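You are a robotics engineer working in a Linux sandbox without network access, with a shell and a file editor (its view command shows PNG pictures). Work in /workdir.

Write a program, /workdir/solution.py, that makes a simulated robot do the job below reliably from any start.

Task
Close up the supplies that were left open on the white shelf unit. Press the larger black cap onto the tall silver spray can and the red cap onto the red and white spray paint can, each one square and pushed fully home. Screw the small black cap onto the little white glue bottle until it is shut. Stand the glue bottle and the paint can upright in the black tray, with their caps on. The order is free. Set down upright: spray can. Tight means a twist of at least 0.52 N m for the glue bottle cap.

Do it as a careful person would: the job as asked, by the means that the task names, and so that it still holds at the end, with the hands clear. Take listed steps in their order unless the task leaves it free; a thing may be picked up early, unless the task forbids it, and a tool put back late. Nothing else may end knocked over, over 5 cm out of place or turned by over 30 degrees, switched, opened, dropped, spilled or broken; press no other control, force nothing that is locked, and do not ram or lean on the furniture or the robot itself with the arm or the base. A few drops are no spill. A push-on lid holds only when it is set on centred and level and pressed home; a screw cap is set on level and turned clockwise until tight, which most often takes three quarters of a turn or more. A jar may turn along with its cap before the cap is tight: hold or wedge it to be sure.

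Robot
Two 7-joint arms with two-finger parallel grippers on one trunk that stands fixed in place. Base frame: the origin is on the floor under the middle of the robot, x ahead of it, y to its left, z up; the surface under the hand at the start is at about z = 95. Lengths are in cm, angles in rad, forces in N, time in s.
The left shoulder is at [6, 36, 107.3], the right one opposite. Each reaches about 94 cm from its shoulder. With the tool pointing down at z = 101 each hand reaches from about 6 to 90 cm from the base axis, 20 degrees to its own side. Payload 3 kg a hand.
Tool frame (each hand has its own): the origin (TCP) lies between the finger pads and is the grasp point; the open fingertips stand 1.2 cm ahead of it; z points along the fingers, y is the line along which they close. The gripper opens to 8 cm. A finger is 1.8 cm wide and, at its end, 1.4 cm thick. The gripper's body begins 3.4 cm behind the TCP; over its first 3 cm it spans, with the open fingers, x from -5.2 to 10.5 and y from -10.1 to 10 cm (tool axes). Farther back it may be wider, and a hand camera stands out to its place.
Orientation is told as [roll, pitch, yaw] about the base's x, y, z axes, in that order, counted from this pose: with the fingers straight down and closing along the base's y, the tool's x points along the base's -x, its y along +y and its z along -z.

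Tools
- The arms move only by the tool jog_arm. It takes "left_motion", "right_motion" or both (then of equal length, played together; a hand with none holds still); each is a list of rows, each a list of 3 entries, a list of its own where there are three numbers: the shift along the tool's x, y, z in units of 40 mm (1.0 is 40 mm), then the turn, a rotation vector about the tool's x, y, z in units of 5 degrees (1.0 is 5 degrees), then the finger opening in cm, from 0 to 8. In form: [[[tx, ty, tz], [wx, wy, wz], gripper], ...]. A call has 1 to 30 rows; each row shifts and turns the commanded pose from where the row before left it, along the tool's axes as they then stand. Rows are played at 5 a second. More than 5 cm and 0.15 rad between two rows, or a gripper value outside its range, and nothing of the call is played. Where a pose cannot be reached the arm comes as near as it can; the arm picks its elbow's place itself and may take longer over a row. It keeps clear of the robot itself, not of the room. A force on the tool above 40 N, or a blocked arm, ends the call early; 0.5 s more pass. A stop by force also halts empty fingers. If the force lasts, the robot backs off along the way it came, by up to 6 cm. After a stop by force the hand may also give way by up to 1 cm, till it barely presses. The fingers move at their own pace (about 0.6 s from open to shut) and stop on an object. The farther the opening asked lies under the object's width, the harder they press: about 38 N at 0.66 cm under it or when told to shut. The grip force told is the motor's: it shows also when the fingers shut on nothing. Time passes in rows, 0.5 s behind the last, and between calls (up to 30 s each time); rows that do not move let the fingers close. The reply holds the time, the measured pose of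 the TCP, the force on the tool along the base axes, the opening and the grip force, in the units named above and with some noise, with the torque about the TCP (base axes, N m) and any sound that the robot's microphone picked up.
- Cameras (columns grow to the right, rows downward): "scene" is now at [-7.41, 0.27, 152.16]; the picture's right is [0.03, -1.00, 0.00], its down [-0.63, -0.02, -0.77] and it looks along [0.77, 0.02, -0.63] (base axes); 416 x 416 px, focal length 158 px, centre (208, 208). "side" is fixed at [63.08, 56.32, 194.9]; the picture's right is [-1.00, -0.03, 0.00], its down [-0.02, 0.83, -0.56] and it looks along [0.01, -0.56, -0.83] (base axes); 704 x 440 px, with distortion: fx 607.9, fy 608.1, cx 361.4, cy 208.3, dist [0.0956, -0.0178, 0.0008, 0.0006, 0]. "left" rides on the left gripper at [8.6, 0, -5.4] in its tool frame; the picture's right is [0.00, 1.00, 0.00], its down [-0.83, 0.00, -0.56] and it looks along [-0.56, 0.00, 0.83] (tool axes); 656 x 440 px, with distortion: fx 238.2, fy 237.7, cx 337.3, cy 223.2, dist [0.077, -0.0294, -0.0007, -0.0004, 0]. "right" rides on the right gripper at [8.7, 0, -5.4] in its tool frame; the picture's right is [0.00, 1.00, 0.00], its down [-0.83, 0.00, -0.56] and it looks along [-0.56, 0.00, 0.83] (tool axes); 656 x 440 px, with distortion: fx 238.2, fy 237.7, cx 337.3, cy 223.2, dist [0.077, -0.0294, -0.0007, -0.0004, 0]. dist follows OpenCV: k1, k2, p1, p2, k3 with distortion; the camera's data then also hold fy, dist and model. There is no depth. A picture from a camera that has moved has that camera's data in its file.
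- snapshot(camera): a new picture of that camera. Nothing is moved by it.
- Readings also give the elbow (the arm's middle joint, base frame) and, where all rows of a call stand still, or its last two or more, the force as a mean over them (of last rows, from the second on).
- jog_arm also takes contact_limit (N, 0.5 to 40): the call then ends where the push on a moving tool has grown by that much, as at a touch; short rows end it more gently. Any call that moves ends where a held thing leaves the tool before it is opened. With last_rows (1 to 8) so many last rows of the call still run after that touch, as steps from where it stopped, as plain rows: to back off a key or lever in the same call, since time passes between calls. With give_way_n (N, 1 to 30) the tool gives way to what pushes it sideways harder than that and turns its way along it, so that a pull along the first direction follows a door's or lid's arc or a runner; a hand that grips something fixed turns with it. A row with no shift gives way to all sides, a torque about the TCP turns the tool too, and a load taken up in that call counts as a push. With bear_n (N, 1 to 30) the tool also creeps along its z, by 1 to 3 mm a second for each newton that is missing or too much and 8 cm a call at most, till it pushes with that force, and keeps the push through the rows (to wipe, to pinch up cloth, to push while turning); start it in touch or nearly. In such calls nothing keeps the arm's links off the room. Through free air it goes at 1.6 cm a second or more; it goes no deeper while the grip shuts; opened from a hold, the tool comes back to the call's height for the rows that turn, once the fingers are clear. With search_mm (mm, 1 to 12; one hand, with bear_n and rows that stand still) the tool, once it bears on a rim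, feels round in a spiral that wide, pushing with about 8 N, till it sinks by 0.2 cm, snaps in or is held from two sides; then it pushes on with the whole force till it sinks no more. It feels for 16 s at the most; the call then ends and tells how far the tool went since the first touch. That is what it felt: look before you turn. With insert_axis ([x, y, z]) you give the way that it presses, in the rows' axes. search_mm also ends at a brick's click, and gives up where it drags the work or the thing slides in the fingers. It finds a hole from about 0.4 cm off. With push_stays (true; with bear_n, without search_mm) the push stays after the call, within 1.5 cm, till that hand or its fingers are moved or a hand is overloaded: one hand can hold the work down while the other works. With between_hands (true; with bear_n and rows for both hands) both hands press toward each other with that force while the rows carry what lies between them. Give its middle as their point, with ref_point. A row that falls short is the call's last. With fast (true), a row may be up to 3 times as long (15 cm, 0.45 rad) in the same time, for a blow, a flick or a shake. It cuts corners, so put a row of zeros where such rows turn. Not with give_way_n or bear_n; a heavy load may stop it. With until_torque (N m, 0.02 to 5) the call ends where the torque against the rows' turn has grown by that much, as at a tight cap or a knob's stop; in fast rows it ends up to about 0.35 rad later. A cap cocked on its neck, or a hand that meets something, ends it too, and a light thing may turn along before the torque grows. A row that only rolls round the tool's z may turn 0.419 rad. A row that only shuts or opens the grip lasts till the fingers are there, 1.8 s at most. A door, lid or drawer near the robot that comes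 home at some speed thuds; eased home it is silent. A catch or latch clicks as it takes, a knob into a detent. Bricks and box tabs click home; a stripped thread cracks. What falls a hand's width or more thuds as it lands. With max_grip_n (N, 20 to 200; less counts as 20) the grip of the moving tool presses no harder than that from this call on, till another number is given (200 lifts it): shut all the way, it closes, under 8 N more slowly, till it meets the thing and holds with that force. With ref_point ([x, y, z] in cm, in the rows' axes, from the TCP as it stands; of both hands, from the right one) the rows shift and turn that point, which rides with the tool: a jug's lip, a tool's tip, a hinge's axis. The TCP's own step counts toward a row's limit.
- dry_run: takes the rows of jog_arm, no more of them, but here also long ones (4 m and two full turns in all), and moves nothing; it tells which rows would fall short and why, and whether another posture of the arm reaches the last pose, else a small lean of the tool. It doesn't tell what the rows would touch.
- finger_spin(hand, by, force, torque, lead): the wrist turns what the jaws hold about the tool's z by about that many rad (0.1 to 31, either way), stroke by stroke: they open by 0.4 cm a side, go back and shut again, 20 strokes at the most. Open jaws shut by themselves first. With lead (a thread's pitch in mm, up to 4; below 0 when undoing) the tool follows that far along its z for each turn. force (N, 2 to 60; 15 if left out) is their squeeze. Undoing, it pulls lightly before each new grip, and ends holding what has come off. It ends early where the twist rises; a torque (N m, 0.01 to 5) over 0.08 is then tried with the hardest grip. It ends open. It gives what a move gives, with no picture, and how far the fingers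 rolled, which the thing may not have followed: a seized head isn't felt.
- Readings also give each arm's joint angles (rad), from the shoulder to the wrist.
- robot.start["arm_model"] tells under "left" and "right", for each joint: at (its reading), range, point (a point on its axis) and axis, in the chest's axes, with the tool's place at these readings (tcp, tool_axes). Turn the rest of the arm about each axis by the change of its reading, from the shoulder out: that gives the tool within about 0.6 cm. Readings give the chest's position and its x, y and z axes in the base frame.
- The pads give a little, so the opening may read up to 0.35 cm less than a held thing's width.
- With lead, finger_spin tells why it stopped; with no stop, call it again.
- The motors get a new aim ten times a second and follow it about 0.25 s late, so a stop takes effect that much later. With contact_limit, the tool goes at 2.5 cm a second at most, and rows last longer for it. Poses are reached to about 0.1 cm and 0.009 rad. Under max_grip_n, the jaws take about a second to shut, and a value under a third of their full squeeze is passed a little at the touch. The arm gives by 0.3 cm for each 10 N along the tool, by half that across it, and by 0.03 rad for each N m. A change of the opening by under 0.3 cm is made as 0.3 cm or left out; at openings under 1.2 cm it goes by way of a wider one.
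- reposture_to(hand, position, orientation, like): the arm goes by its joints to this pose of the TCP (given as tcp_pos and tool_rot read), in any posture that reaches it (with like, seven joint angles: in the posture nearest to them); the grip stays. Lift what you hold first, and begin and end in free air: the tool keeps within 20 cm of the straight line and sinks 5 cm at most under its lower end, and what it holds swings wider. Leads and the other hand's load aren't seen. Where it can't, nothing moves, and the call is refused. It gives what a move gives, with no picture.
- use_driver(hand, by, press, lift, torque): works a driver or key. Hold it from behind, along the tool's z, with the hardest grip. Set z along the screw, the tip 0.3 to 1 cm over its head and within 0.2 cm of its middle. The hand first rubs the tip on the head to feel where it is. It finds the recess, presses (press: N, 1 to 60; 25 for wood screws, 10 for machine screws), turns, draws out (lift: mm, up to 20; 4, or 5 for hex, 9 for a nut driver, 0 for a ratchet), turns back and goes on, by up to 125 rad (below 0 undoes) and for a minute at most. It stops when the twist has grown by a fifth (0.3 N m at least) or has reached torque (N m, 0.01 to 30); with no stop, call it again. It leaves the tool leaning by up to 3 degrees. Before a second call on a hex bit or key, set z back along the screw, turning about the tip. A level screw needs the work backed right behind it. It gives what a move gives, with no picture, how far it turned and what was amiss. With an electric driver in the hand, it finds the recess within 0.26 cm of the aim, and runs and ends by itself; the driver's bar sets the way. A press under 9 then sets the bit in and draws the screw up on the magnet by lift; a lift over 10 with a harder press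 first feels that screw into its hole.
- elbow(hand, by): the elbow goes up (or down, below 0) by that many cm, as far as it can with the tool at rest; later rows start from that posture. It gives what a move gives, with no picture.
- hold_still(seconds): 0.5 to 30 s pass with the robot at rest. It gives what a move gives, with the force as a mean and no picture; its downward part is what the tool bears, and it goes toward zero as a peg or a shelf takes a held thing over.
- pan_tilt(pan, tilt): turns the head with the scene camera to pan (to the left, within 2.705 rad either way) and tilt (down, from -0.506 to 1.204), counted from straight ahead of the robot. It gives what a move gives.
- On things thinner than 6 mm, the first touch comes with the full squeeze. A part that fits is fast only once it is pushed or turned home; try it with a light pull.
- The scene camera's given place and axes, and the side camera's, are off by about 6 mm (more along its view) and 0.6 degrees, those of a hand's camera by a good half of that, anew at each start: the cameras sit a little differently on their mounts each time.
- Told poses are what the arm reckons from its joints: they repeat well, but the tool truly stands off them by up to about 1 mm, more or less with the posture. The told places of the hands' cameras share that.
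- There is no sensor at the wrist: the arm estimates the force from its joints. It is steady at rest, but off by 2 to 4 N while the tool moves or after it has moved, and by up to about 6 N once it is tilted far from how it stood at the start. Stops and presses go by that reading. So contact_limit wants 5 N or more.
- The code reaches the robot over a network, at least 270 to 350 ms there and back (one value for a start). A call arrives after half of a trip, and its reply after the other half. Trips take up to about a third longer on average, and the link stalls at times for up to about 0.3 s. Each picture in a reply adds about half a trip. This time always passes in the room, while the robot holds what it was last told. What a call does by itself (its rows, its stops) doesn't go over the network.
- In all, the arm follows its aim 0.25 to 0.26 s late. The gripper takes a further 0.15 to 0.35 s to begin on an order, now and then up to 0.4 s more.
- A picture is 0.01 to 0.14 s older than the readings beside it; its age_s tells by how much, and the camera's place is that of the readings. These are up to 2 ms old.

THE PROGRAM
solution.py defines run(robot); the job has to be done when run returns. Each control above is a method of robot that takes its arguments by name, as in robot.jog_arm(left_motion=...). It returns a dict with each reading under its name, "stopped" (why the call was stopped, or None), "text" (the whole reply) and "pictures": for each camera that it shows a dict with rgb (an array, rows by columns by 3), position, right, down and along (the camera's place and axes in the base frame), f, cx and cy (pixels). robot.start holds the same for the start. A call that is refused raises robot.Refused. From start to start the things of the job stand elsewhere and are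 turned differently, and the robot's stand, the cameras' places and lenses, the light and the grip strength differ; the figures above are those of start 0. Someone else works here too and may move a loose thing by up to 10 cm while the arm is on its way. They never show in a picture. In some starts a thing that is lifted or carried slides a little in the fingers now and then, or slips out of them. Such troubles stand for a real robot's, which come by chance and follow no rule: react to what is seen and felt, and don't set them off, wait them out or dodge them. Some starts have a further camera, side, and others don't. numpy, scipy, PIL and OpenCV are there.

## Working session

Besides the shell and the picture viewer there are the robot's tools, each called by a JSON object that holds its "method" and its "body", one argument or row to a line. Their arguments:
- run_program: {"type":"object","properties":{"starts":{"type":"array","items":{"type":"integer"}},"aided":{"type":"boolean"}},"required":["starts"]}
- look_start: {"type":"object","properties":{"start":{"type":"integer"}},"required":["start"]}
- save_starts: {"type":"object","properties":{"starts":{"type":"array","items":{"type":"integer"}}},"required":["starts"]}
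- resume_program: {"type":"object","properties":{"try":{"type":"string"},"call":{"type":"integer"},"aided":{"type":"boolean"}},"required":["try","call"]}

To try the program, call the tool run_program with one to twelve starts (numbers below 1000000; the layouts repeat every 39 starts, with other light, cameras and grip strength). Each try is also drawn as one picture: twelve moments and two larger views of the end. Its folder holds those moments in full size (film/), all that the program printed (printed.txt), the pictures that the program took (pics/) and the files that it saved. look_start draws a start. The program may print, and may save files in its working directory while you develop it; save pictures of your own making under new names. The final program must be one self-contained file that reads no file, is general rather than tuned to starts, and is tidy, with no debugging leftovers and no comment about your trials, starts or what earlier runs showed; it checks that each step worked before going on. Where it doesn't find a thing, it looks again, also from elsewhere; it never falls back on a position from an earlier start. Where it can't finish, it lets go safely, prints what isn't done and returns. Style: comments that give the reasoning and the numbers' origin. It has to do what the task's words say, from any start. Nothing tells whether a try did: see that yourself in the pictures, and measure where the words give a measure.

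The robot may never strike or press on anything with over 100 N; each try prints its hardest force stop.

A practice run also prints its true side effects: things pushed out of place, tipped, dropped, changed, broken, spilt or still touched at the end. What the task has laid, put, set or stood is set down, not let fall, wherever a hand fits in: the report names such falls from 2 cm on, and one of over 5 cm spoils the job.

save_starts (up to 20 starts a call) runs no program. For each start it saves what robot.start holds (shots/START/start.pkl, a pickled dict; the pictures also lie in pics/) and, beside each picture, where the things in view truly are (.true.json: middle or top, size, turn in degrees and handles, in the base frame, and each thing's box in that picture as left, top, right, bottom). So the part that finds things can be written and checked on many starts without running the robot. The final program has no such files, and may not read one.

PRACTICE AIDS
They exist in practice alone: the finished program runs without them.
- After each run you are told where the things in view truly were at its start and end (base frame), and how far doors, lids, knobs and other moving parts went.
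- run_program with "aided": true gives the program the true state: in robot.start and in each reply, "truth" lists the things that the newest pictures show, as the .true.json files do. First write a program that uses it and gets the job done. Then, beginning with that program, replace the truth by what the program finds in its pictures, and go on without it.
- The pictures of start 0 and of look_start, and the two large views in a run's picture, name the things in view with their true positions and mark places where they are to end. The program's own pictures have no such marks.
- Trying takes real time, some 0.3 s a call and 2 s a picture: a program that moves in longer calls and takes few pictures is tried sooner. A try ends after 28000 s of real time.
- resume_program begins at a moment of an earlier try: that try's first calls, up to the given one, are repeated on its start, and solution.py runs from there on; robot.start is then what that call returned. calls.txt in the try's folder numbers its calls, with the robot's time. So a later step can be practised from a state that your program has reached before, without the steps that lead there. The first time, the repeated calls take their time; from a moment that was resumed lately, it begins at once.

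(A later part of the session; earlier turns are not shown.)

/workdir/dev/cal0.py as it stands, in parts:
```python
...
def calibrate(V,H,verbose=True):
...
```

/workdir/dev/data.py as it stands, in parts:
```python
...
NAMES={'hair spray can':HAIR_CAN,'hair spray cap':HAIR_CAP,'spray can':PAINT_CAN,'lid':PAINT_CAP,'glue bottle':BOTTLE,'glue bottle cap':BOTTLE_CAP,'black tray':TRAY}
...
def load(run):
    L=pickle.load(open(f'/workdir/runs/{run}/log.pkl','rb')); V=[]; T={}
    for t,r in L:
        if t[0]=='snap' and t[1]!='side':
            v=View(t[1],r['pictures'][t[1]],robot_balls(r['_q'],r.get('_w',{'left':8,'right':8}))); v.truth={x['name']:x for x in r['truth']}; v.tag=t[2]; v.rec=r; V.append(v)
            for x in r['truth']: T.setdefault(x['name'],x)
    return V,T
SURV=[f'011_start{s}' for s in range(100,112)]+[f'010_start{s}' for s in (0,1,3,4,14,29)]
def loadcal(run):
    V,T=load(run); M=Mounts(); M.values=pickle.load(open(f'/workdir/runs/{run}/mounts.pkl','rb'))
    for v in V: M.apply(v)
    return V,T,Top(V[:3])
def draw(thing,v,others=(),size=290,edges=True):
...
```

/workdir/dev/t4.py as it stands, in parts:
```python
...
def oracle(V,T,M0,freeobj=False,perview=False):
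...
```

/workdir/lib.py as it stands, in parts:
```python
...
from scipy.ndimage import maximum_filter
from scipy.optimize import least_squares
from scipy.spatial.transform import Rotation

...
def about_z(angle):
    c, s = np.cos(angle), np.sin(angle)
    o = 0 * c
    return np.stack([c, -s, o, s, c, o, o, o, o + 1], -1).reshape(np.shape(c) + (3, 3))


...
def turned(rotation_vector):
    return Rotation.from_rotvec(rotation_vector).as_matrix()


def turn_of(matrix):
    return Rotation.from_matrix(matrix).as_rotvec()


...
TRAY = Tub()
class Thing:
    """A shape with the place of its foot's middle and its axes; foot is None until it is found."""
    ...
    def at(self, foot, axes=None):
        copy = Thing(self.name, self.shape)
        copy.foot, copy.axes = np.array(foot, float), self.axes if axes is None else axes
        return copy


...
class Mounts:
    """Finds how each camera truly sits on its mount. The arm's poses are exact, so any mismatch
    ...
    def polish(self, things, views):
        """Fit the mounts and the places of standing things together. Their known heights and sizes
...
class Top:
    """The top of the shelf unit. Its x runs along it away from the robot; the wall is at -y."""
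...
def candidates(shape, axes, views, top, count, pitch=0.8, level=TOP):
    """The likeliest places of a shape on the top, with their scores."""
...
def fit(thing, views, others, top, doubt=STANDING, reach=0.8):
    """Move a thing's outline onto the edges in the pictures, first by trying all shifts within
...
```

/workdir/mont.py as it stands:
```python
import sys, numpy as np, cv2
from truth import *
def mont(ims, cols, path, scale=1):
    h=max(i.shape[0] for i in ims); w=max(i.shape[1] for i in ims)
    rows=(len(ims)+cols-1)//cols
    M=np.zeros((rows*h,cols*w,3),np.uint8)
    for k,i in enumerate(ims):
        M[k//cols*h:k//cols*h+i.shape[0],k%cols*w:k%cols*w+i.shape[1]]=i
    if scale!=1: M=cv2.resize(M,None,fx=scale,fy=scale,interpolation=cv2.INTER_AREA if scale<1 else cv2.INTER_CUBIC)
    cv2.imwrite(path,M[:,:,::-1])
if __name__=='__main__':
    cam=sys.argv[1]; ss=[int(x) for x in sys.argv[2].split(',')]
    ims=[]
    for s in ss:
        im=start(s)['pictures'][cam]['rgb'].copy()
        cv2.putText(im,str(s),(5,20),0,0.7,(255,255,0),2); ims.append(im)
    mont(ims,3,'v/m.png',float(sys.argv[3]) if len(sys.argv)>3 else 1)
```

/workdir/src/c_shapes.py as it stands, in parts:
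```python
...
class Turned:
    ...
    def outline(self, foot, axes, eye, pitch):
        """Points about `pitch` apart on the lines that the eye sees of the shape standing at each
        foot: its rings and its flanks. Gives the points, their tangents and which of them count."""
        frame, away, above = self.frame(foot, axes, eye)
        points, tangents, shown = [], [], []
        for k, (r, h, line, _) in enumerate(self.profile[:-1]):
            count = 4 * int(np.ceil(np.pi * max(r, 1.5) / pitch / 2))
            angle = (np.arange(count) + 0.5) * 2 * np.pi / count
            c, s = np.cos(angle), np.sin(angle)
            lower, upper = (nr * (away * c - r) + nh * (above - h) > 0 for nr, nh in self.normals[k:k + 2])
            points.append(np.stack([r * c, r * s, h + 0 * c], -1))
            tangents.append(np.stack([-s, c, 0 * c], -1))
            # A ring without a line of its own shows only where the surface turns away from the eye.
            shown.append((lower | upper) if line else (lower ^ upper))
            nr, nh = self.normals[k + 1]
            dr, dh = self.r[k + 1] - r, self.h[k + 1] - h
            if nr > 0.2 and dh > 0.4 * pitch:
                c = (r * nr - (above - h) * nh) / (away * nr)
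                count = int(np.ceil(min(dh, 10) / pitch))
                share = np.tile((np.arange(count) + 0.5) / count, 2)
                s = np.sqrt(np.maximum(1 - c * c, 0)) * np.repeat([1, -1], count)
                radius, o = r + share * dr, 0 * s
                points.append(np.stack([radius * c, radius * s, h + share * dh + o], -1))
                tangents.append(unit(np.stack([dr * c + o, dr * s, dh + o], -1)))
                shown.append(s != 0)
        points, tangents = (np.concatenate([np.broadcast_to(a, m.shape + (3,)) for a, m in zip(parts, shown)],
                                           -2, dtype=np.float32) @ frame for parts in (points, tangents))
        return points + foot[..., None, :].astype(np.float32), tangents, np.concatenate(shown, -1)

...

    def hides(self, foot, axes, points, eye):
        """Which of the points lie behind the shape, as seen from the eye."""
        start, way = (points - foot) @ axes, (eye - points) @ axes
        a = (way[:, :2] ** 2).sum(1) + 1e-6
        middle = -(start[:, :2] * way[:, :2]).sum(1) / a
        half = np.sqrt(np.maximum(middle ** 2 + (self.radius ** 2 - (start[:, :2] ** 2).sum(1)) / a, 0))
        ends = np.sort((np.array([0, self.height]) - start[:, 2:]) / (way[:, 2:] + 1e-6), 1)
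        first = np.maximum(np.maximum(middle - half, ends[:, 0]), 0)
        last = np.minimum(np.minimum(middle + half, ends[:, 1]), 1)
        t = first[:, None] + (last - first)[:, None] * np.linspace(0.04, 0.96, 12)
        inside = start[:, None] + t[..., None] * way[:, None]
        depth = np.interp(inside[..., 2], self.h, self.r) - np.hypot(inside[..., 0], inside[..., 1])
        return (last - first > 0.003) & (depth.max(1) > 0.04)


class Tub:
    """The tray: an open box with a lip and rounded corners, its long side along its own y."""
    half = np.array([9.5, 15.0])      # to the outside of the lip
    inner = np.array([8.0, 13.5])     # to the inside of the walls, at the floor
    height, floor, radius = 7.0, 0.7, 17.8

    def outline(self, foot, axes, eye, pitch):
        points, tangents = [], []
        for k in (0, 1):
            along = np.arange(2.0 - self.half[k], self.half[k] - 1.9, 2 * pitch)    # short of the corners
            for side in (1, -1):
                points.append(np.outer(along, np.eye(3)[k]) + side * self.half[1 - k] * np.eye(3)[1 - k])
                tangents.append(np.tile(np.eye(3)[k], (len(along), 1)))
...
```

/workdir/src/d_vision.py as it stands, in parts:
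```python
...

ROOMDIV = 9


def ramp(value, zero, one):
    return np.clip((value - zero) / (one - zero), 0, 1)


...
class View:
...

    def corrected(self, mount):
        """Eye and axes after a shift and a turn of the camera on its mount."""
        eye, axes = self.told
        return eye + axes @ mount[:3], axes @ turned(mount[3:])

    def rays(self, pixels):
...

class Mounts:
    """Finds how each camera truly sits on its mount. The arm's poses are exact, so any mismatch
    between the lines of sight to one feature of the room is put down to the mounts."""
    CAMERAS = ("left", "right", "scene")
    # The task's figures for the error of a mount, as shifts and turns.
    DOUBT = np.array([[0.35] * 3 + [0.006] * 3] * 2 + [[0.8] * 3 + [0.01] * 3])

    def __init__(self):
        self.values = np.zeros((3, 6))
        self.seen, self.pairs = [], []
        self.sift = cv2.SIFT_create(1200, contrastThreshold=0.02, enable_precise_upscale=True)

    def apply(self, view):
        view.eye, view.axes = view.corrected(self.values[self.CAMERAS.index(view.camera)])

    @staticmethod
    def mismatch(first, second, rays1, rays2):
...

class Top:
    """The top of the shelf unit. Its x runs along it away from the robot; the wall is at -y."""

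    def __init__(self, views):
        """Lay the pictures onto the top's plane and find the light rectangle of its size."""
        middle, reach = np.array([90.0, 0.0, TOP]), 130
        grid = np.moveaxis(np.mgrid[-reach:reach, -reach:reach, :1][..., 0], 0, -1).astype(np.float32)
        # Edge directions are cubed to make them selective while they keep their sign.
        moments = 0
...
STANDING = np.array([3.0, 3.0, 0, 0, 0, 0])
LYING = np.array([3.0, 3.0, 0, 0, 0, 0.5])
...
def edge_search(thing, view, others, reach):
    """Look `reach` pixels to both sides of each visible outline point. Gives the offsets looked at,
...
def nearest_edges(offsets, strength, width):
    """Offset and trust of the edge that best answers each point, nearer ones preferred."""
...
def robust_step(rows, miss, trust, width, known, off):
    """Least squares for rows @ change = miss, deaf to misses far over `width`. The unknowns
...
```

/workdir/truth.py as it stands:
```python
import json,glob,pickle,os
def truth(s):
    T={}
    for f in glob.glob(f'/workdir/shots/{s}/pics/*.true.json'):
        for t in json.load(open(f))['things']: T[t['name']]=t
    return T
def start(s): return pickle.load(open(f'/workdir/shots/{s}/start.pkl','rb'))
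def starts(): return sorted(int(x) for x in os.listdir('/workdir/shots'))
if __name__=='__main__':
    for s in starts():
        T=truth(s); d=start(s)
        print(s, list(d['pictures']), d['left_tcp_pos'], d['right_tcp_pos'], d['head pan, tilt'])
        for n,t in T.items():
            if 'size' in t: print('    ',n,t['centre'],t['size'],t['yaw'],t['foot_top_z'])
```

```bash
cd /workdir && cat > dev/t7.py <<'E'
from t4 import *
import lib
R=[];E=[]
for run in SURV:
    V,T=load(run); M=Mounts(); M.seen=[(v,) for v in V]; M.room=(np.zeros(18),np.eye(18)); M1=pickle.load(open(f'/workdir/runs/{run}/oracle.pkl','rb'))
    top=Top(V[:3]); W=[v for v in V if v.camera!='scene']; th=[]; rk=[]
    for n,s in NAMES.items():
        if s is TRAY: continue
        c=candidates(s,np.eye(3),W[2:],top,4); e=[np.linalg.norm(b[:2]-T[n]['centre'][:2]) for a,b in c]; k=int(np.argmin(e)); rk.append((k,round(float(c[k][0]/c[1-min(k,1)][0]),1)))
        th.append(fit(Thing(n,s).at(c[k][1]),W,[],top))
    M.polish(th,W); M.polish(th,W)
    d=(M.values-M1)[:2]; R+=[np.r_[x[:3]+np.cross(x[3:],[0,0,15])]*10 for x in d]; E+=[(x.foot[:2]-T[x.name]['centre'][:2])*10 for x in th]
    print(run[9:],rk,[round(float(fit(t,W,[o for o in th if o is not t],top).match),2) for t in th])
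print('cam rms',np.sqrt((np.array(R)**2).mean(0)).round(2),'max',abs(np.array(R)).max(0).round(1),np.sqrt((np.array(E)**2).mean(0)).round(2))
E
python3 dev/t7.py
```

```text
100 [(0, 1.9), (0, 3.2), (0, 2.1), (0, 13.4), (0, 2.0), (0, 1.2)] [0.68, 0.71, 0.45, 0.72, 0.47, 0.84]
101 [(1, 0.9), (0, 3.5), (0, 2.3), (0, 19.0), (0, 2.2), (0, 1.8)] [0.64, 0.77, 0.5, 0.84, 0.54, 0.92]
102 [(0, 1.7), (0, 1.8), (0, 2.4), (0, 19.3), (0, 1.9), (0, 2.7)] [0.64, 0.68, 0.51, 0.85, 0.54, 0.9]
103 [(0, 1.7), (0, 3.0), (0, 2.9), (0, 11.5), (0, 2.3), (0, 1.7)] [0.72, 0.66, 0.59, 0.83, 0.53, 0.88]
104 [(0, 1.3), (0, 3.1), (0, 2.3), (0, 30.3), (0, 1.8), (0, 1.2)] [0.67, 0.78, 0.46, 0.79, 0.54, 0.91]
105 [(0, 1.2), (0, 3.4), (0, 2.5), (0, 9.0), (0, 1.9), (0, 1.2)] [0.65, 0.78, 0.51, 0.78, 0.65, 0.86]
106 [(0, 1.5), (0, 3.5), (0, 2.3), (0, 28.1), (0, 2.3), (0, 1.6)] [0.64, 0.72, 0.49, 0.74, 0.54, 0.88]
107 [(0, 1.9), (0, 3.4), (0, 2.1), (0, 11.0), (0, 1.4), (0, 2.0)] [0.63, 0.76, 0.49, 0.84, 0.53, 0.9]
108 [(0, 2.1), (0, 2.6), (0, 2.3), (0, 32.5), (0, 2.9), (0, 1.7)] [0.63, 0.73, 0.5, 0.78, 0.57, 0.83]
109 [(0, 1.6), (0, 4.5), (0, 1.8), (0, 12.6), (0, 1.7), (0, 1.3)] [0.62, 0.7, 0.44, 0.73, 0.46, 0.79]
110 [(0, 2.7), (0, 3.1), (0, 1.8), (0, 32.1), (0, 2.1), (0, 1.5)] [0.69, 0.77, 0.51, 0.77, 0.6, 0.86]
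111 [(0, 1.4), (0, 4.8), (0, 2.1), (0, 25.2), (0, 2.4), (0, 1.6)] [0.71, 0.78, 0.58, 0.82, 0.66, 0.9]
0 [(0, 1.3), (0, 2.4), (0, 2.4), (0, 14.0), (0, 1.5), (0, 1.5)] [0.66, 0.68, 0.63, 0.83, 0.5, 0.84]
1 [(0, 1.4), (0, 3.1), (0, 1.8), (0, 12.5), (0, 2.0), (0, 1.5)] [0.69, 0.79, 0.56, 0.79, 0.56, 0.9]
3 [(0, 1.3), (0, 2.0), (0, 2.4), (0, 19.0), (0, 1.8), (0, 2.2)] [0.65, 0.63, 0.48, 0.81, 0.51, 0.89]
4 [(0, 1.1), (0, 3.5), (0, 1.9), (0, 21.0), (0, 1.3), (0, 1.3)] [0.66, 0.73, 0.46, 0.81, 0.49, 0.9]
14 [(0, 1.4), (0, 3.7), (0, 2.6), (0, 16.9), (0, 1.7), (0, 1.3)] [0.67, 0.75, 0.5, 0.78, 0.57, 0.89]
29 [(1, 1.0), (0, 3.4), (0, 1.7), (0, 13.1), (0, 1.9), (0, 1.4)] [0.64, 0.76, 0.48, 0.85, 0.52, 0.91]
cam rms [0.63 0.53 0.78] max [1.7 1.6 1.8] [0.73 0.87]
```

```bash
cd /workdir && python3 - <<'E'
p='src/d_vision.py'; s=open(p).read()
a=s.index("class Mounts:"); b=s.index("class Top:")
s=s[:a]+s[b:]
s=s.replace("ROOMDIV = 9\n\n\n","")
s=s.replace('''    def corrected(self, mount):
        """Eye and axes after a shift and a turn of the camera on its mount."""
        eye, axes = self.told
        return eye + axes @ mount[:3], axes @ turned(mount[3:])
''','''    def remount(self, mounts):
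        """Correct the told place of the camera by its shift and turn on its mount."""
        (eye, axes), mount = self.told, mounts[CAMERAS.index(self.camera)]
        self.eye, self.axes = eye + axes @ mount[:3], axes @ turned(mount[3:])
''')
s=s.replace("def ramp(",'''CAMERAS = ("left", "right", "scene")
# The task's figures for how far each camera may be shifted and turned on its mount.
MOUNT_DOUBT = np.array([[0.35] * 3 + [0.006] * 3] * 2 + [[0.8] * 3 + [0.01] * 3])


def ramp(''')
s+='''def calibrate(things, views, mounts):
    """Fit the cameras' mounts and the places of standing things together. The arms' poses are exact
    and the things' sizes known, so views that disagree about a thing betray the mounts."""
    size = mounts.size + 2 * len(things)
    known = np.diag([1.0] * mounts.size + [0.1] * 2 * len(things))
    for width in (2.5, 2.0, 1.6, 1.3, 1.0, 1.0):
        rows, misses, trusts = [], [], []
        for view, (k, thing) in itertools.product(views, enumerate(things)):
            found = edge_search(thing, view, [t for t in things if t is not thing], 5)
            if found:
                c, shift = CAMERAS.index(view.camera), found[2][:, :3]
                turn = found[2][:, 3:] + np.cross(thing.foot - view.eye, shift)
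                row = np.zeros((len(shift), size))
                row[:, 6 * c:6 * c + 6] = -np.c_[shift @ view.axes, turn @ view.axes] * MOUNT_DOUBT[c]
                row[:, mounts.size + 2 * k:mounts.size + 2 * k + 2] = shift[:, :2]
                miss, trust = nearest_edges(*found[:2], width)
                rows.append(row), misses.append(miss), trusts.append(trust)
        if not rows:
            break
        off = np.r_[(mounts / MOUNT_DOUBT).ravel(), np.zeros(2 * len(things))]
        change = robust_step(*map(np.concatenate, (rows, misses, trusts)), 1.5 * width, known, off)
        mounts = mounts + change[:mounts.size].reshape(mounts.shape) * MOUNT_DOUBT
        for thing, shift in zip(things, change[mounts.size:].reshape(-1, 2)):
            thing.foot = thing.foot + [*shift, 0]
        for view in views:
            view.remount(mounts)
    return mounts


def search(thing, views, others, top):
    """The best fit of a standing thing anywhere on the top that the others leave free."""
    tray = thing.shape is TRAY
    turns = about_z(np.radians(np.arange(0, 180, 10))) if tray else [np.eye(3)]
    guesses = [(score, thing.at(foot, axes)) for axes in turns
               for score, foot in candidates(thing.shape, axes, views, top, 12, 1.6 if tray else 0.8)]
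    guesses = [guess for _, guess in sorted(guesses, key=lambda g: -g[0])
               if not any(overlap(guess, other) for other in others)]
    fits = [fit(guess, views, others, top, LYING if tray else STANDING) for guess in guesses[:5]]
    if tray:
        fits = [fit(guess, views, others, top, LYING) for guess in fits]
    return sorted(fits, key=lambda found: -found.match)


'''
open(p,'w').write(s)
p='src/c_shapes.py'; s=open(p).read()
s=s.replace("np.ceil(min(dh, 10) / pitch)","np.ceil(min(dh / pitch, 25))")
s=s.replace('''    def hides(self, foot, axes, points, eye):
        """Which of the points lie behind''','''    def distance(self, local):
        """From points in the shape's own axes to the cylinder that just holds it."""
        out = np.stack([np.hypot(local[..., 0], local[..., 1]) - self.radius,
                        abs(local[..., 2] - self.height / 2) - self.height / 2], -1)
        return np.linalg.norm(np.maximum(out, 0), axis=-1) + np.minimum(out.max(-1), 0)

    def hides(self, foot, axes, points, eye):
        """Which of the points lie behind''')
s=s.replace('''    def hides(self, foot, axes, points, eye):
        """A point under''','''    def distance(self, local):
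        """From points in the tray's own axes to its walls or its floor."""
        outside = np.linalg.norm(np.maximum(abs(local[..., :2]) - self.half, 0), axis=-1)
        inside = np.maximum((self.inner - abs(local[..., :2])).min(-1), 0)
        return np.minimum(np.hypot(outside + inside, np.maximum(local[..., 2] - self.height, 0)),
                          np.hypot(outside, np.maximum(local[..., 2] - self.floor, 0)))

    def hides(self, foot, axes, points, eye):
        """A point under''')
s+='''def overlap(first, second):
    """Whether two things on the top would have to stand in each other."""
    if first.shape is TRAY:
        first, second = second, first
    local = (first.foot + first.axes[:, 2] * first.shape.height / 2 - second.foot) @ second.axes
    if second.shape is TRAY:
        return (abs(local[:2]) < TRAY.half - 1).all()
    return second.shape.distance(local * [1, 1, 0]) < first.shape.radius - 1


'''
open(p,'w').write(s)
p='src/a_head.py'; s=open(p).read()
s=s.replace("from scipy.optimize import least_squares\n","")
open(p,'w').write(s)
E
cat src/[a-z]_*.py > lib.py
sed -i 's/V,T=load(run); M=Mounts(); M.values=pickle.load(open(f.\/workdir\/runs\/{run}\/mounts.pkl.,.rb.))/V,T=load(run); M=pickle.load(open(f"\/workdir\/runs\/{run}\/oracle.pkl","rb"))/; s/for v in V: M.apply(v)/for v in V: v.remount(M)/' dev/data.py
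cat > dev/t8.py <<'E'
from data import *
import sys
ORDER=['lid','hair spray cap','spray can','black tray','hair spray can','glue bottle','glue bottle cap']
for run in SURV:
    V,T=load(run); top=Top(V[:3]); W=eval(sys.argv[1]); th=[]; out=[]; t=time.time()
    for n in ORDER:
        f=search(Thing(n,NAMES[n]),W,th,top)
        e=[np.linalg.norm(x.foot[:2]-T[n]['centre'][:2]) for x in f]; k=int(np.argmin(e)); th.append(f[k])
        out.append(f"{'' if k==0 else '!!'}e{e[k]*10:.0f} {f[k].match:.2f}/{max([x.match for x,d in zip(f,e) if d>1.5]+[0]):.2f}")
        if n=='black tray': out[-1]+=f" y{(np.degrees(turn_of(f[k].axes)[2])-T[n]['yaw']+90)%180-90:.0f}"
    print(run[9:],' | '.join(out),round(time.time()-t))
E
python3 dev/t8.py "[v for v in V[3:] if v.camera!='scene']" > /tmp/a.txt & python3 dev/t8.py "V[:3]" > /tmp/b.txt; wait; cat /tmp/a.txt; echo; cat /tmp/b.txt
```

```text
100 e3 0.39/0.06 | e3 0.55/0.26 | e2 0.36/0.22 | !!e3 0.22/0.19 y6 | e2 0.45/0.29 | e0 0.33/0.31 | !!e3 0.46/0.67 8
101 e1 0.52/0.04 | e2 0.54/0.29 | e3 0.33/0.20 | e5 0.42/0.35 y2 | !!e3 0.36/0.38 | e3 0.33/0.13 | e4 0.56/0.43 8
102 e3 0.35/0.05 | !!e4 0.25/0.29 | e4 0.30/0.19 | e1 0.47/0.24 y0 | e2 0.42/0.30 | e4 0.32/0.13 | !!e4 0.41/0.69 9
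103 e2 0.59/0.08 | e3 0.47/0.22 | e2 0.45/0.22 | !!e7 0.37/0.36 y2 | e2 0.59/0.41 | e1 0.41/0.25 | !!e2 0.67/0.70 9
104 e5 0.35/0.02 | e5 0.42/0.26 | e5 0.28/0.24 | !!e4 0.44/0.28 y-0 | !!e4 0.34/0.40 | e4 0.29/0.29 | !!e4 0.39/0.56 9
105 e1 0.43/0.07 | e3 0.56/0.32 | e2 0.42/0.20 | e1 0.57/0.37 y-1 | !!e1 0.40/0.58 | e2 0.42/0.24 | !!e1 0.52/0.62 9
106 e2 0.47/0.03 | e1 0.41/0.41 | e3 0.32/0.21 | !!e3 0.41/0.32 y2 | e1 0.43/0.34 | e1 0.41/0.25 | e2 0.54/0.47 9
107 e4 0.45/0.08 | e2 0.40/0.33 | e2 0.33/0.21 | e7 0.45/0.24 y-0 | e2 0.42/0.31 | e3 0.36/0.29 | e1 0.44/0.40 8
108 e1 0.53/0.03 | e2 0.53/0.29 | e2 0.34/0.21 | !!e2 0.46/0.32 y1 | e2 0.50/0.27 | e3 0.44/0.29 | !!e3 0.57/0.64 8
109 e4 0.51/0.08 | e2 0.46/0.30 | e3 0.39/0.19 | e5 0.28/0.23 y2 | e1 0.48/0.40 | e2 0.36/0.24 | !!e4 0.48/0.72 8
110 e5 0.40/0.01 | e3 0.42/0.30 | e2 0.33/0.21 | !!e5 0.28/0.31 y4 | e2 0.47/0.30 | e6 0.37/0.28 | !!e6 0.43/0.74 9
111 e2 0.51/0.03 | e2 0.48/0.32 | e3 0.38/0.22 | !!e2 0.37/0.25 y2 | !!e2 0.42/0.48 | e5 0.40/0.28 | !!e4 0.53/0.67 8
0 e5 0.36/0.05 | !!e5 0.27/0.29 | e4 0.37/0.21 | e6 0.35/0.21 y0 | e3 0.36/0.34 | e4 0.29/0.28 | !!e4 0.36/0.61 10
1 e5 0.44/0.05 | e6 0.41/0.32 | e1 0.37/0.21 | e0 0.39/0.23 y2 | e8 0.40/0.32 | e5 0.35/0.17 | !!e4 0.39/0.67 10
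3 e2 0.46/0.04 | !!e0 0.30/0.33 | e1 0.38/0.20 | !!e4 0.40/0.20 y-1 | e2 0.40/0.28 | e4 0.34/0.18 | !!e2 0.49/0.57 11
4 e5 0.30/0.04 | e7 0.31/0.29 | e5 0.29/0.18 | e3 0.33/0.22 y0 | !!e7 0.33/0.42 | !!e13 0.25/0.27 | !!e5 0.30/0.49 11
14 e3 0.47/0.05 | e4 0.49/0.26 | e3 0.39/0.20 | !!e5 0.31/0.22 y-5 | e2 0.43/0.36 | e1 0.38/0.23 | !!e2 0.58/0.74 11
29 e5 0.35/0.06 | !!e5 0.40/0.40 | e6 0.26/0.25 | !!e3 0.35/0.26 y-2 | e5 0.43/0.39 | !!e5 0.29/0.29 | !!e3 0.43/0.48 10

100 e4 0.52/0.07 | e5 0.41/0.32 | e4 0.37/0.25 | !!e3 0.37/0.37 y-3 | e4 0.52/0.43 | e5 0.36/0.25 | !!e3 0.44/0.73 3
101 e3 0.45/0.12 | !!e3 0.45/0.50 | e2 0.39/0.25 | e10 0.45/0.39 y0 | e4 0.48/0.41 | !!e351 0.25/0.35 | e4 0.41/0.37 3
102 e3 0.44/0.06 | !!e8 0.29/0.40 | e8 0.39/0.22 | e5 0.50/0.31 y0 | e11 0.58/0.55 | !!e3 0.30/0.31 | !!e4 0.44/0.62 3
103 e4 0.54/0.08 | e3 0.34/0.31 | e2 0.49/0.30 | !!e6 0.54/0.37 y3 | e4 0.68/0.59 | e3 0.37/0.36 | !!e3 0.51/0.63 3
104 e7 0.66/0.16 | e9 0.64/0.36 | e6 0.49/0.28 | !!e6 0.68/0.43 y-0 | e8 0.68/0.46 | e7 0.39/0.26 | e7 0.65/0.62 3
105 e2 0.58/0.02 | e3 0.57/0.40 | e4 0.44/0.32 | !!e5 0.68/0.30 y0 | e9 0.61/0.61 | e2 0.47/0.45 | !!e4 0.61/0.73 3
106 e2 0.47/0.16 | !!e3 0.42/0.49 | e4 0.45/0.27 | !!e2 0.54/0.33 y0 | e3 0.53/0.43 | !!e2 0.33/0.46 | !!e5 0.48/0.56 3
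107 e10 0.34/0.08 | e7 0.42/0.33 | e9 0.32/0.28 | !!e3 0.63/0.39 y1 | !!e7 0.48/0.49 | e6 0.43/0.36 | !!e9 0.52/0.53 3
108 e4 0.61/0.14 | !!e4 0.43/0.43 | e4 0.50/0.26 | e8 0.63/0.44 y-1 | !!e6 0.55/0.57 | e3 0.37/0.33 | e4 0.61/0.60 3
109 e8 0.55/0.17 | !!e4 0.41/0.43 | e7 0.47/0.26 | !!e10 0.46/0.31 y-2 | e3 0.48/0.42 | !!e7 0.33/0.41 | e6 0.62/0.45 3
110 e7 0.56/0.11 | e3 0.59/0.39 | e4 0.53/0.24 | !!e1 0.49/0.36 y1 | e3 0.66/0.46 | e6 0.41/0.34 | !!e4 0.55/0.59 3
111 e4 0.39/0.09 | e2 0.45/0.38 | e5 0.45/0.23 | e3 0.45/0.23 y0 | e9 0.48/0.44 | e2 0.35/0.30 | !!e4 0.46/0.54 3
0 e9 0.43/0.05 | e9 0.41/0.36 | e7 0.43/0.26 | !!e2 0.51/0.45 y3 | !!e9 0.49/0.50 | e6 0.35/0.23 | !!e6 0.45/0.56 3
1 e7 0.52/0.16 | e8 0.62/0.38 | e6 0.44/0.29 | !!e12 0.31/0.34 y-12 | e13 0.56/0.46 | e3 0.38/0.24 | !!e5 0.47/0.58 3
3 e4 0.56/0.12 | e10 0.35/0.34 | e4 0.31/0.24 | !!e8 0.48/0.44 y2 | e3 0.48/0.43 | e5 0.35/0.32 | e2 0.57/0.50 3
4 e6 0.45/0.10 | !!e7 0.35/0.43 | e7 0.37/0.22 | !!e13 0.39/0.27 y2 | e7 0.50/0.39 | !!e48 0.32/0.32 | !!e5 0.41/0.67 3
14 e7 0.38/0.14 | e6 0.51/0.49 | e6 0.48/0.26 | !!e8 0.52/0.36 y0 | e6 0.54/0.36 | !!e2 0.37/0.39 | e3 0.60/0.46 3
29 e7 0.46/0.09 | e6 0.45/0.31 | e7 0.34/0.29 | !!e5 0.41/0.26 y0 | e5 0.50/0.38 | e7 0.51/0.30 | e8 0.75/0.45 3
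```

```bash
cd /workdir && cat > dev/t8.py <<'E'
from data import *
import sys
ORDER=['lid','hair spray cap','spray can','black tray','hair spray can','glue bottle','glue bottle cap']
for run in SURV[::2]:
    V,T,top=loadcal(run); W=eval(sys.argv[1]); th=[]; out=[]; t=time.time()
    for n in ORDER:
        f=search(Thing(n,NAMES[n]),W,th,top)
        e=[np.linalg.norm(x.foot[:2]-T[n]['centre'][:2]) for x in f]; k=int(np.argmin(e)); th.append(f[k])
        b=[x for x,d in zip(f,e) if d>1.5]
        out.append(f"{'' if e[0]<1.5 else '!!'}e{e[k]*10:.0f} {f[k].match:.2f}/"+(f"{b[0].match:.2f}@{top.local(b[0].foot)[:2].round().astype(int).tolist()}s{b[0].shown:.0f}" if b else ''))
        if n=='black tray': out[-1]+=f" y{(np.degrees(turn_of(f[k].axes)[2])-T[n]['yaw']+90)%180-90:.0f}"
    print(run[9:],'|'.join(out[1:]).replace(', ',','))
E
python3 dev/t8.py "[v for v in V[3:] if v.camera!='scene']" > /tmp/a.txt & python3 dev/t8.py "V[:2]" > /tmp/b.txt; wait; cat /tmp/a.txt; echo; cat /tmp/b.txt
```

```text
100 e1 0.74/0.24@[39,12]s3|e0 0.43/0.28@[-18,24]s8|e2 0.29/0.24@[-24,-4]s8 y-3|e0 0.68/0.33@[39,-15]s2|e1 0.48/0.27@[41,-21]s2|e1 0.84/0.66@[41,17]s1
102 e0 0.46/0.31@[46,4]s2|e0 0.49/0.17@[-4,26]s5|e7 0.53/0.29@[-11,-15]s6 y-0|e0 0.67/0.34@[54,-13]s1|e0 0.53/0.12@[13,28]s3|e1 0.88/0.58@[50,16]s1
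104 e1 0.77/0.30@[-14,-19]s6|e0 0.44/0.26@[33,-23]s2|e2 0.41/0.34@[-20,-24]s5 y-3|e0 0.67/0.40@[42,-30]s1|e1 0.55/0.35@[58,-19]s1|e1 0.88/0.57@[41,17]s2
106 e2 0.73/0.28@[40,12]s3|e1 0.44/0.22@[-21,14]s8|e2 0.49/0.31@[-20,-26]s6 y-0|e1 0.64/0.38@[36,-9]s1|e4 0.46/0.27@[41,-11]s2|e2 0.73/0.64@[41,17]s2
108 e1 0.68/0.31@[40,13]s3|e0 0.46/0.23@[-21,13]s8|e3 0.37/0.35@[-19,-20]s7 y3|e2 0.59/0.29@[28,-13]s2|e0 0.58/0.32@[41,-23]s2|e1 0.81/0.66@[41,17]s1
110 e1 0.79/0.29@[39,12]s3|e1 0.48/0.23@[-16,21]s8|e4 0.35/0.40@[-26,-20]s7 y3|e0 0.69/0.36@[28,-14]s1|e0 0.59/0.29@[40,-24]s2|e0 0.84/0.57@[41,17]s1
0 e1 0.63/0.29@[46,3]s5|e1 0.60/0.23@[-16,10]s10|e4 0.35/0.25@[-13,-7]s9 y4|e1 0.66/0.36@[41,-18]s2|e1 0.49/0.30@[46,-25]s3|e2 0.81/0.59@[-16,-28]s1
3 e0 0.47/0.38@[46,3]s3|e0 0.49/0.23@[46,4]s2|e5 0.52/0.23@[-16,-8]s8 y-0|e0 0.64/0.28@[36,-17]s2|e1 0.51/0.25@[26,7]s3|e1 0.89/0.50@[42,17]s2
14 e1 0.74/0.27@[-25,-10]s10|e1 0.49/0.22@[-39,1]s10|e3 0.41/0.25@[-17,-18]s7 y-3|e1 0.64/0.40@[23,-23]s2|e1 0.54/0.24@[32,11]s1|e1 0.87/0.72@[43,17]s1

100 e1 0.45/0.34@[37,12]s1|e1 0.42/0.23@[-17,24]s2|e6 0.49/0.28@[-29,-12]s2 y0|e1 0.71/0.35@[28,-10]s1|e1 0.44/0.22@[39,30]s1|e1 0.84/0.69@[-12,-12]s0
102 e1 0.39/0.36@[34,14]s1|e1 0.56/0.26@[34,14]s2|e6 0.59/0.27@[-15,-6]s2 y0|e1 0.65/0.43@[45,-21]s1|e0 0.50/0.32@[62,24]s1|e0 0.87/0.70@[42,15]s1
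104 e1 0.78/0.49@[39,13]s2|e1 0.54/0.24@[-14,14]s2|e6 0.70/0.47@[-20,-24]s1 y0|e0 0.67/0.36@[29,-28]s1|e1 0.44/0.20@[-36,23]s2|e0 0.85/0.64@[41,14]s2
106 !!e1 0.45/0.45@[35,12]s1|e1 0.54/0.25@[-17,10]s2|e4 0.66/0.36@[-27,-17]s2 y1|e1 0.73/0.41@[32,-24]s1|e2 0.47/0.24@[-5,-18]s1|e1 0.82/0.50@[48,13]s1
108 e0 0.61/0.35@[34,12]s1|e1 0.56/0.25@[-20,14]s2|e4 0.39/0.38@[-19,-19]s2 y-5|e2 0.71/0.33@[-19,14]s2|e1 0.55/0.29@[60,13]s1|e1 0.87/0.65@[5,-19]s0
110 e0 0.63/0.53@[39,13]s1|e1 0.57/0.24@[63,-22]s1|e4 0.47/0.32@[-40,-17]s2 y2|e0 0.69/0.50@[24,-26]s1|e1 0.56/0.56@[37,26]s0|e1 0.88/0.69@[-42,-28]s0
0 e1 0.78/0.42@[34,17]s1|e1 0.65/0.21@[-11,4]s2|e5 0.43/0.28@[-15,-7]s2 y6|e1 0.68/0.34@[-11,5]s2|e1 0.46/0.27@[-28,-3]s2|e1 0.85/0.64@[36,18]s1
3 e1 0.48/0.34@[-6,-11]s1|e1 0.38/0.24@[34,13]s1|e4 0.58/0.40@[30,-28]s2 y-0|e0 0.70/0.30@[-39,25]s2|e1 0.44/0.34@[35,-22]s1|e0 0.85/0.68@[-29,-19]s0
14 e0 0.73/0.47@[39,13]s2|e0 0.56/0.22@[29,-20]s1|e7 0.73/0.44@[-16,-11]s1 y-1|e1 0.65/0.42@[22,-22]s1|e1 0.58/0.36@[29,11]s2|e0 0.89/0.68@[42,16]s1
```

```bash
cd /workdir && cat > dev/t3.py <<'E'
from data import *
from mont import mont
ims=[]; n='black tray'
V,T,top=loadcal('011_start108'); th=Thing(n,TRAY).at(list(T[n]['centre'][:2])+[95],about_z(np.radians(T[n]['yaw'])))
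for i in (3,5,9): ims.append(draw(th,V[i],size=580))
V,T=load('004_start0'); M=np.array([[-0.4483, -0.0783, -0.8932, 0.0077, 0.0006, -0.0003], [-0.2034, 0.3528, 0.4273, 0.0033, -0.0052, 0.0086]]); th=Thing(n,TRAY).at(list(T[n]['centre'][:2])+[95],about_z(np.radians(T[n]['yaw'])))
for i in (3,6,7): V[i].remount(M); ims.append(draw(th,V[i],size=580))
mont(ims,3,'v/m.png')
E
python3 dev/t3.py
```

```text
(no output)
```

View /workdir/v/m.png

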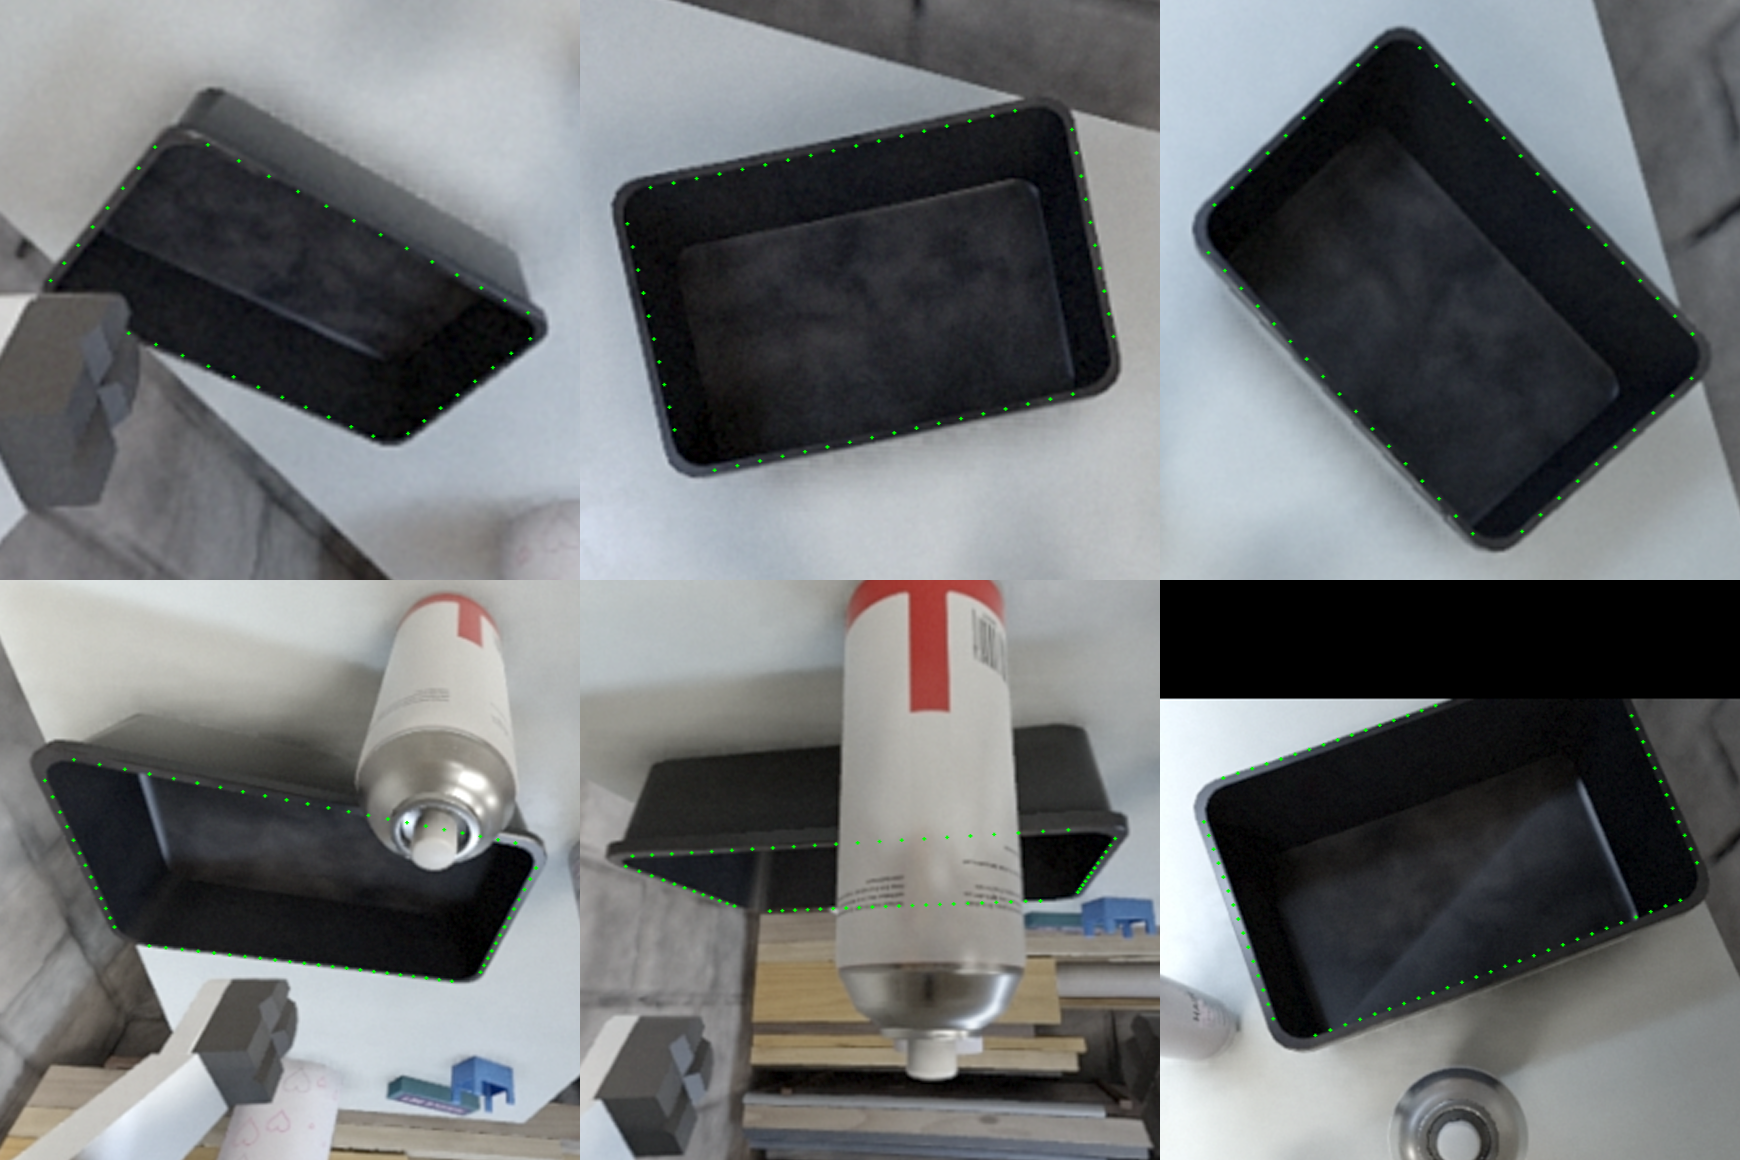

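```bash
cd /workdir && sed -i 's/half = np.array(\[9.5, 15.0\]) /half = np.array([10.05, 15.55])/; s/inner = np.array(\[8.0, 13.5\])/inner = np.array([8.5, 14.0])/; s/height, floor, radius = 7.0, 0.7, 17.8/height, floor, radius = 7.0, 0.7, 18.0/' src/c_shapes.py && cat src/[a-z]_*.py > lib.py
cat > dev/t9.py <<'E'
from data import *
from mont import mont
ims=[]
for run in ('009_start0','009_start39'):
    V,T=load(run)
    print([(i,v.camera,v.tag,v.rec['_w'][v.camera]) for i,v in enumerate(V)])
    for v in V:
        if v.tag in('held','over','pre') : ims.append((255*(v.rgb*(.7+.3*v.free[...,None])/255)**.7).astype(np.uint8))
mont(ims,4,'v/m.png',.66)
E
python3 dev/t9.py
```

```text
[(0, 'left', 'pre', 8.0), (1, 'left', 'at', 8.0), (2, 'left', 'shut', 5.02), (3, 'left', 'held', 4.96), (4, 'left', 'over', 5.7), (5, 'left', 'over2', 5.73), (6, 'left', 'pressed', 5.73), (7, 'left', 'done', 8.0), (8, 'left', 'pre', 8.0), (9, 'left', 'at', 8.0), (10, 'left', 'shut', 5.95), (11, 'left', 'held', 5.92), (12, 'left', 'near', 5.92), (13, 'left', 'over', 5.92), (14, 'left', 'over2', 6.53), (15, 'left', 'pressed', 6.53), (16, 'left', 'done', 8.0)]
[(0, 'left', 'pre', 8.01), (1, 'left', 'at', 8.01), (2, 'left', 'shut', 5.12), (3, 'left', 'held', 4.89), (4, 'left', 'over', 5.69), (5, 'left', 'over2', 5.72), (6, 'left', 'pressed', 5.72), (7, 'left', 'done', 8.01), (8, 'left', 'pre', 8.01), (9, 'left', 'at', 8.01), (10, 'left', 'shut', 6.06), (11, 'left', 'held', 5.9), (12, 'left', 'near', 5.9), (13, 'left', 'over', 5.9), (14, 'left', 'over2', 6.53), (15, 'left', 'pressed', 6.53), (16, 'left', 'done', 8.01)]
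```

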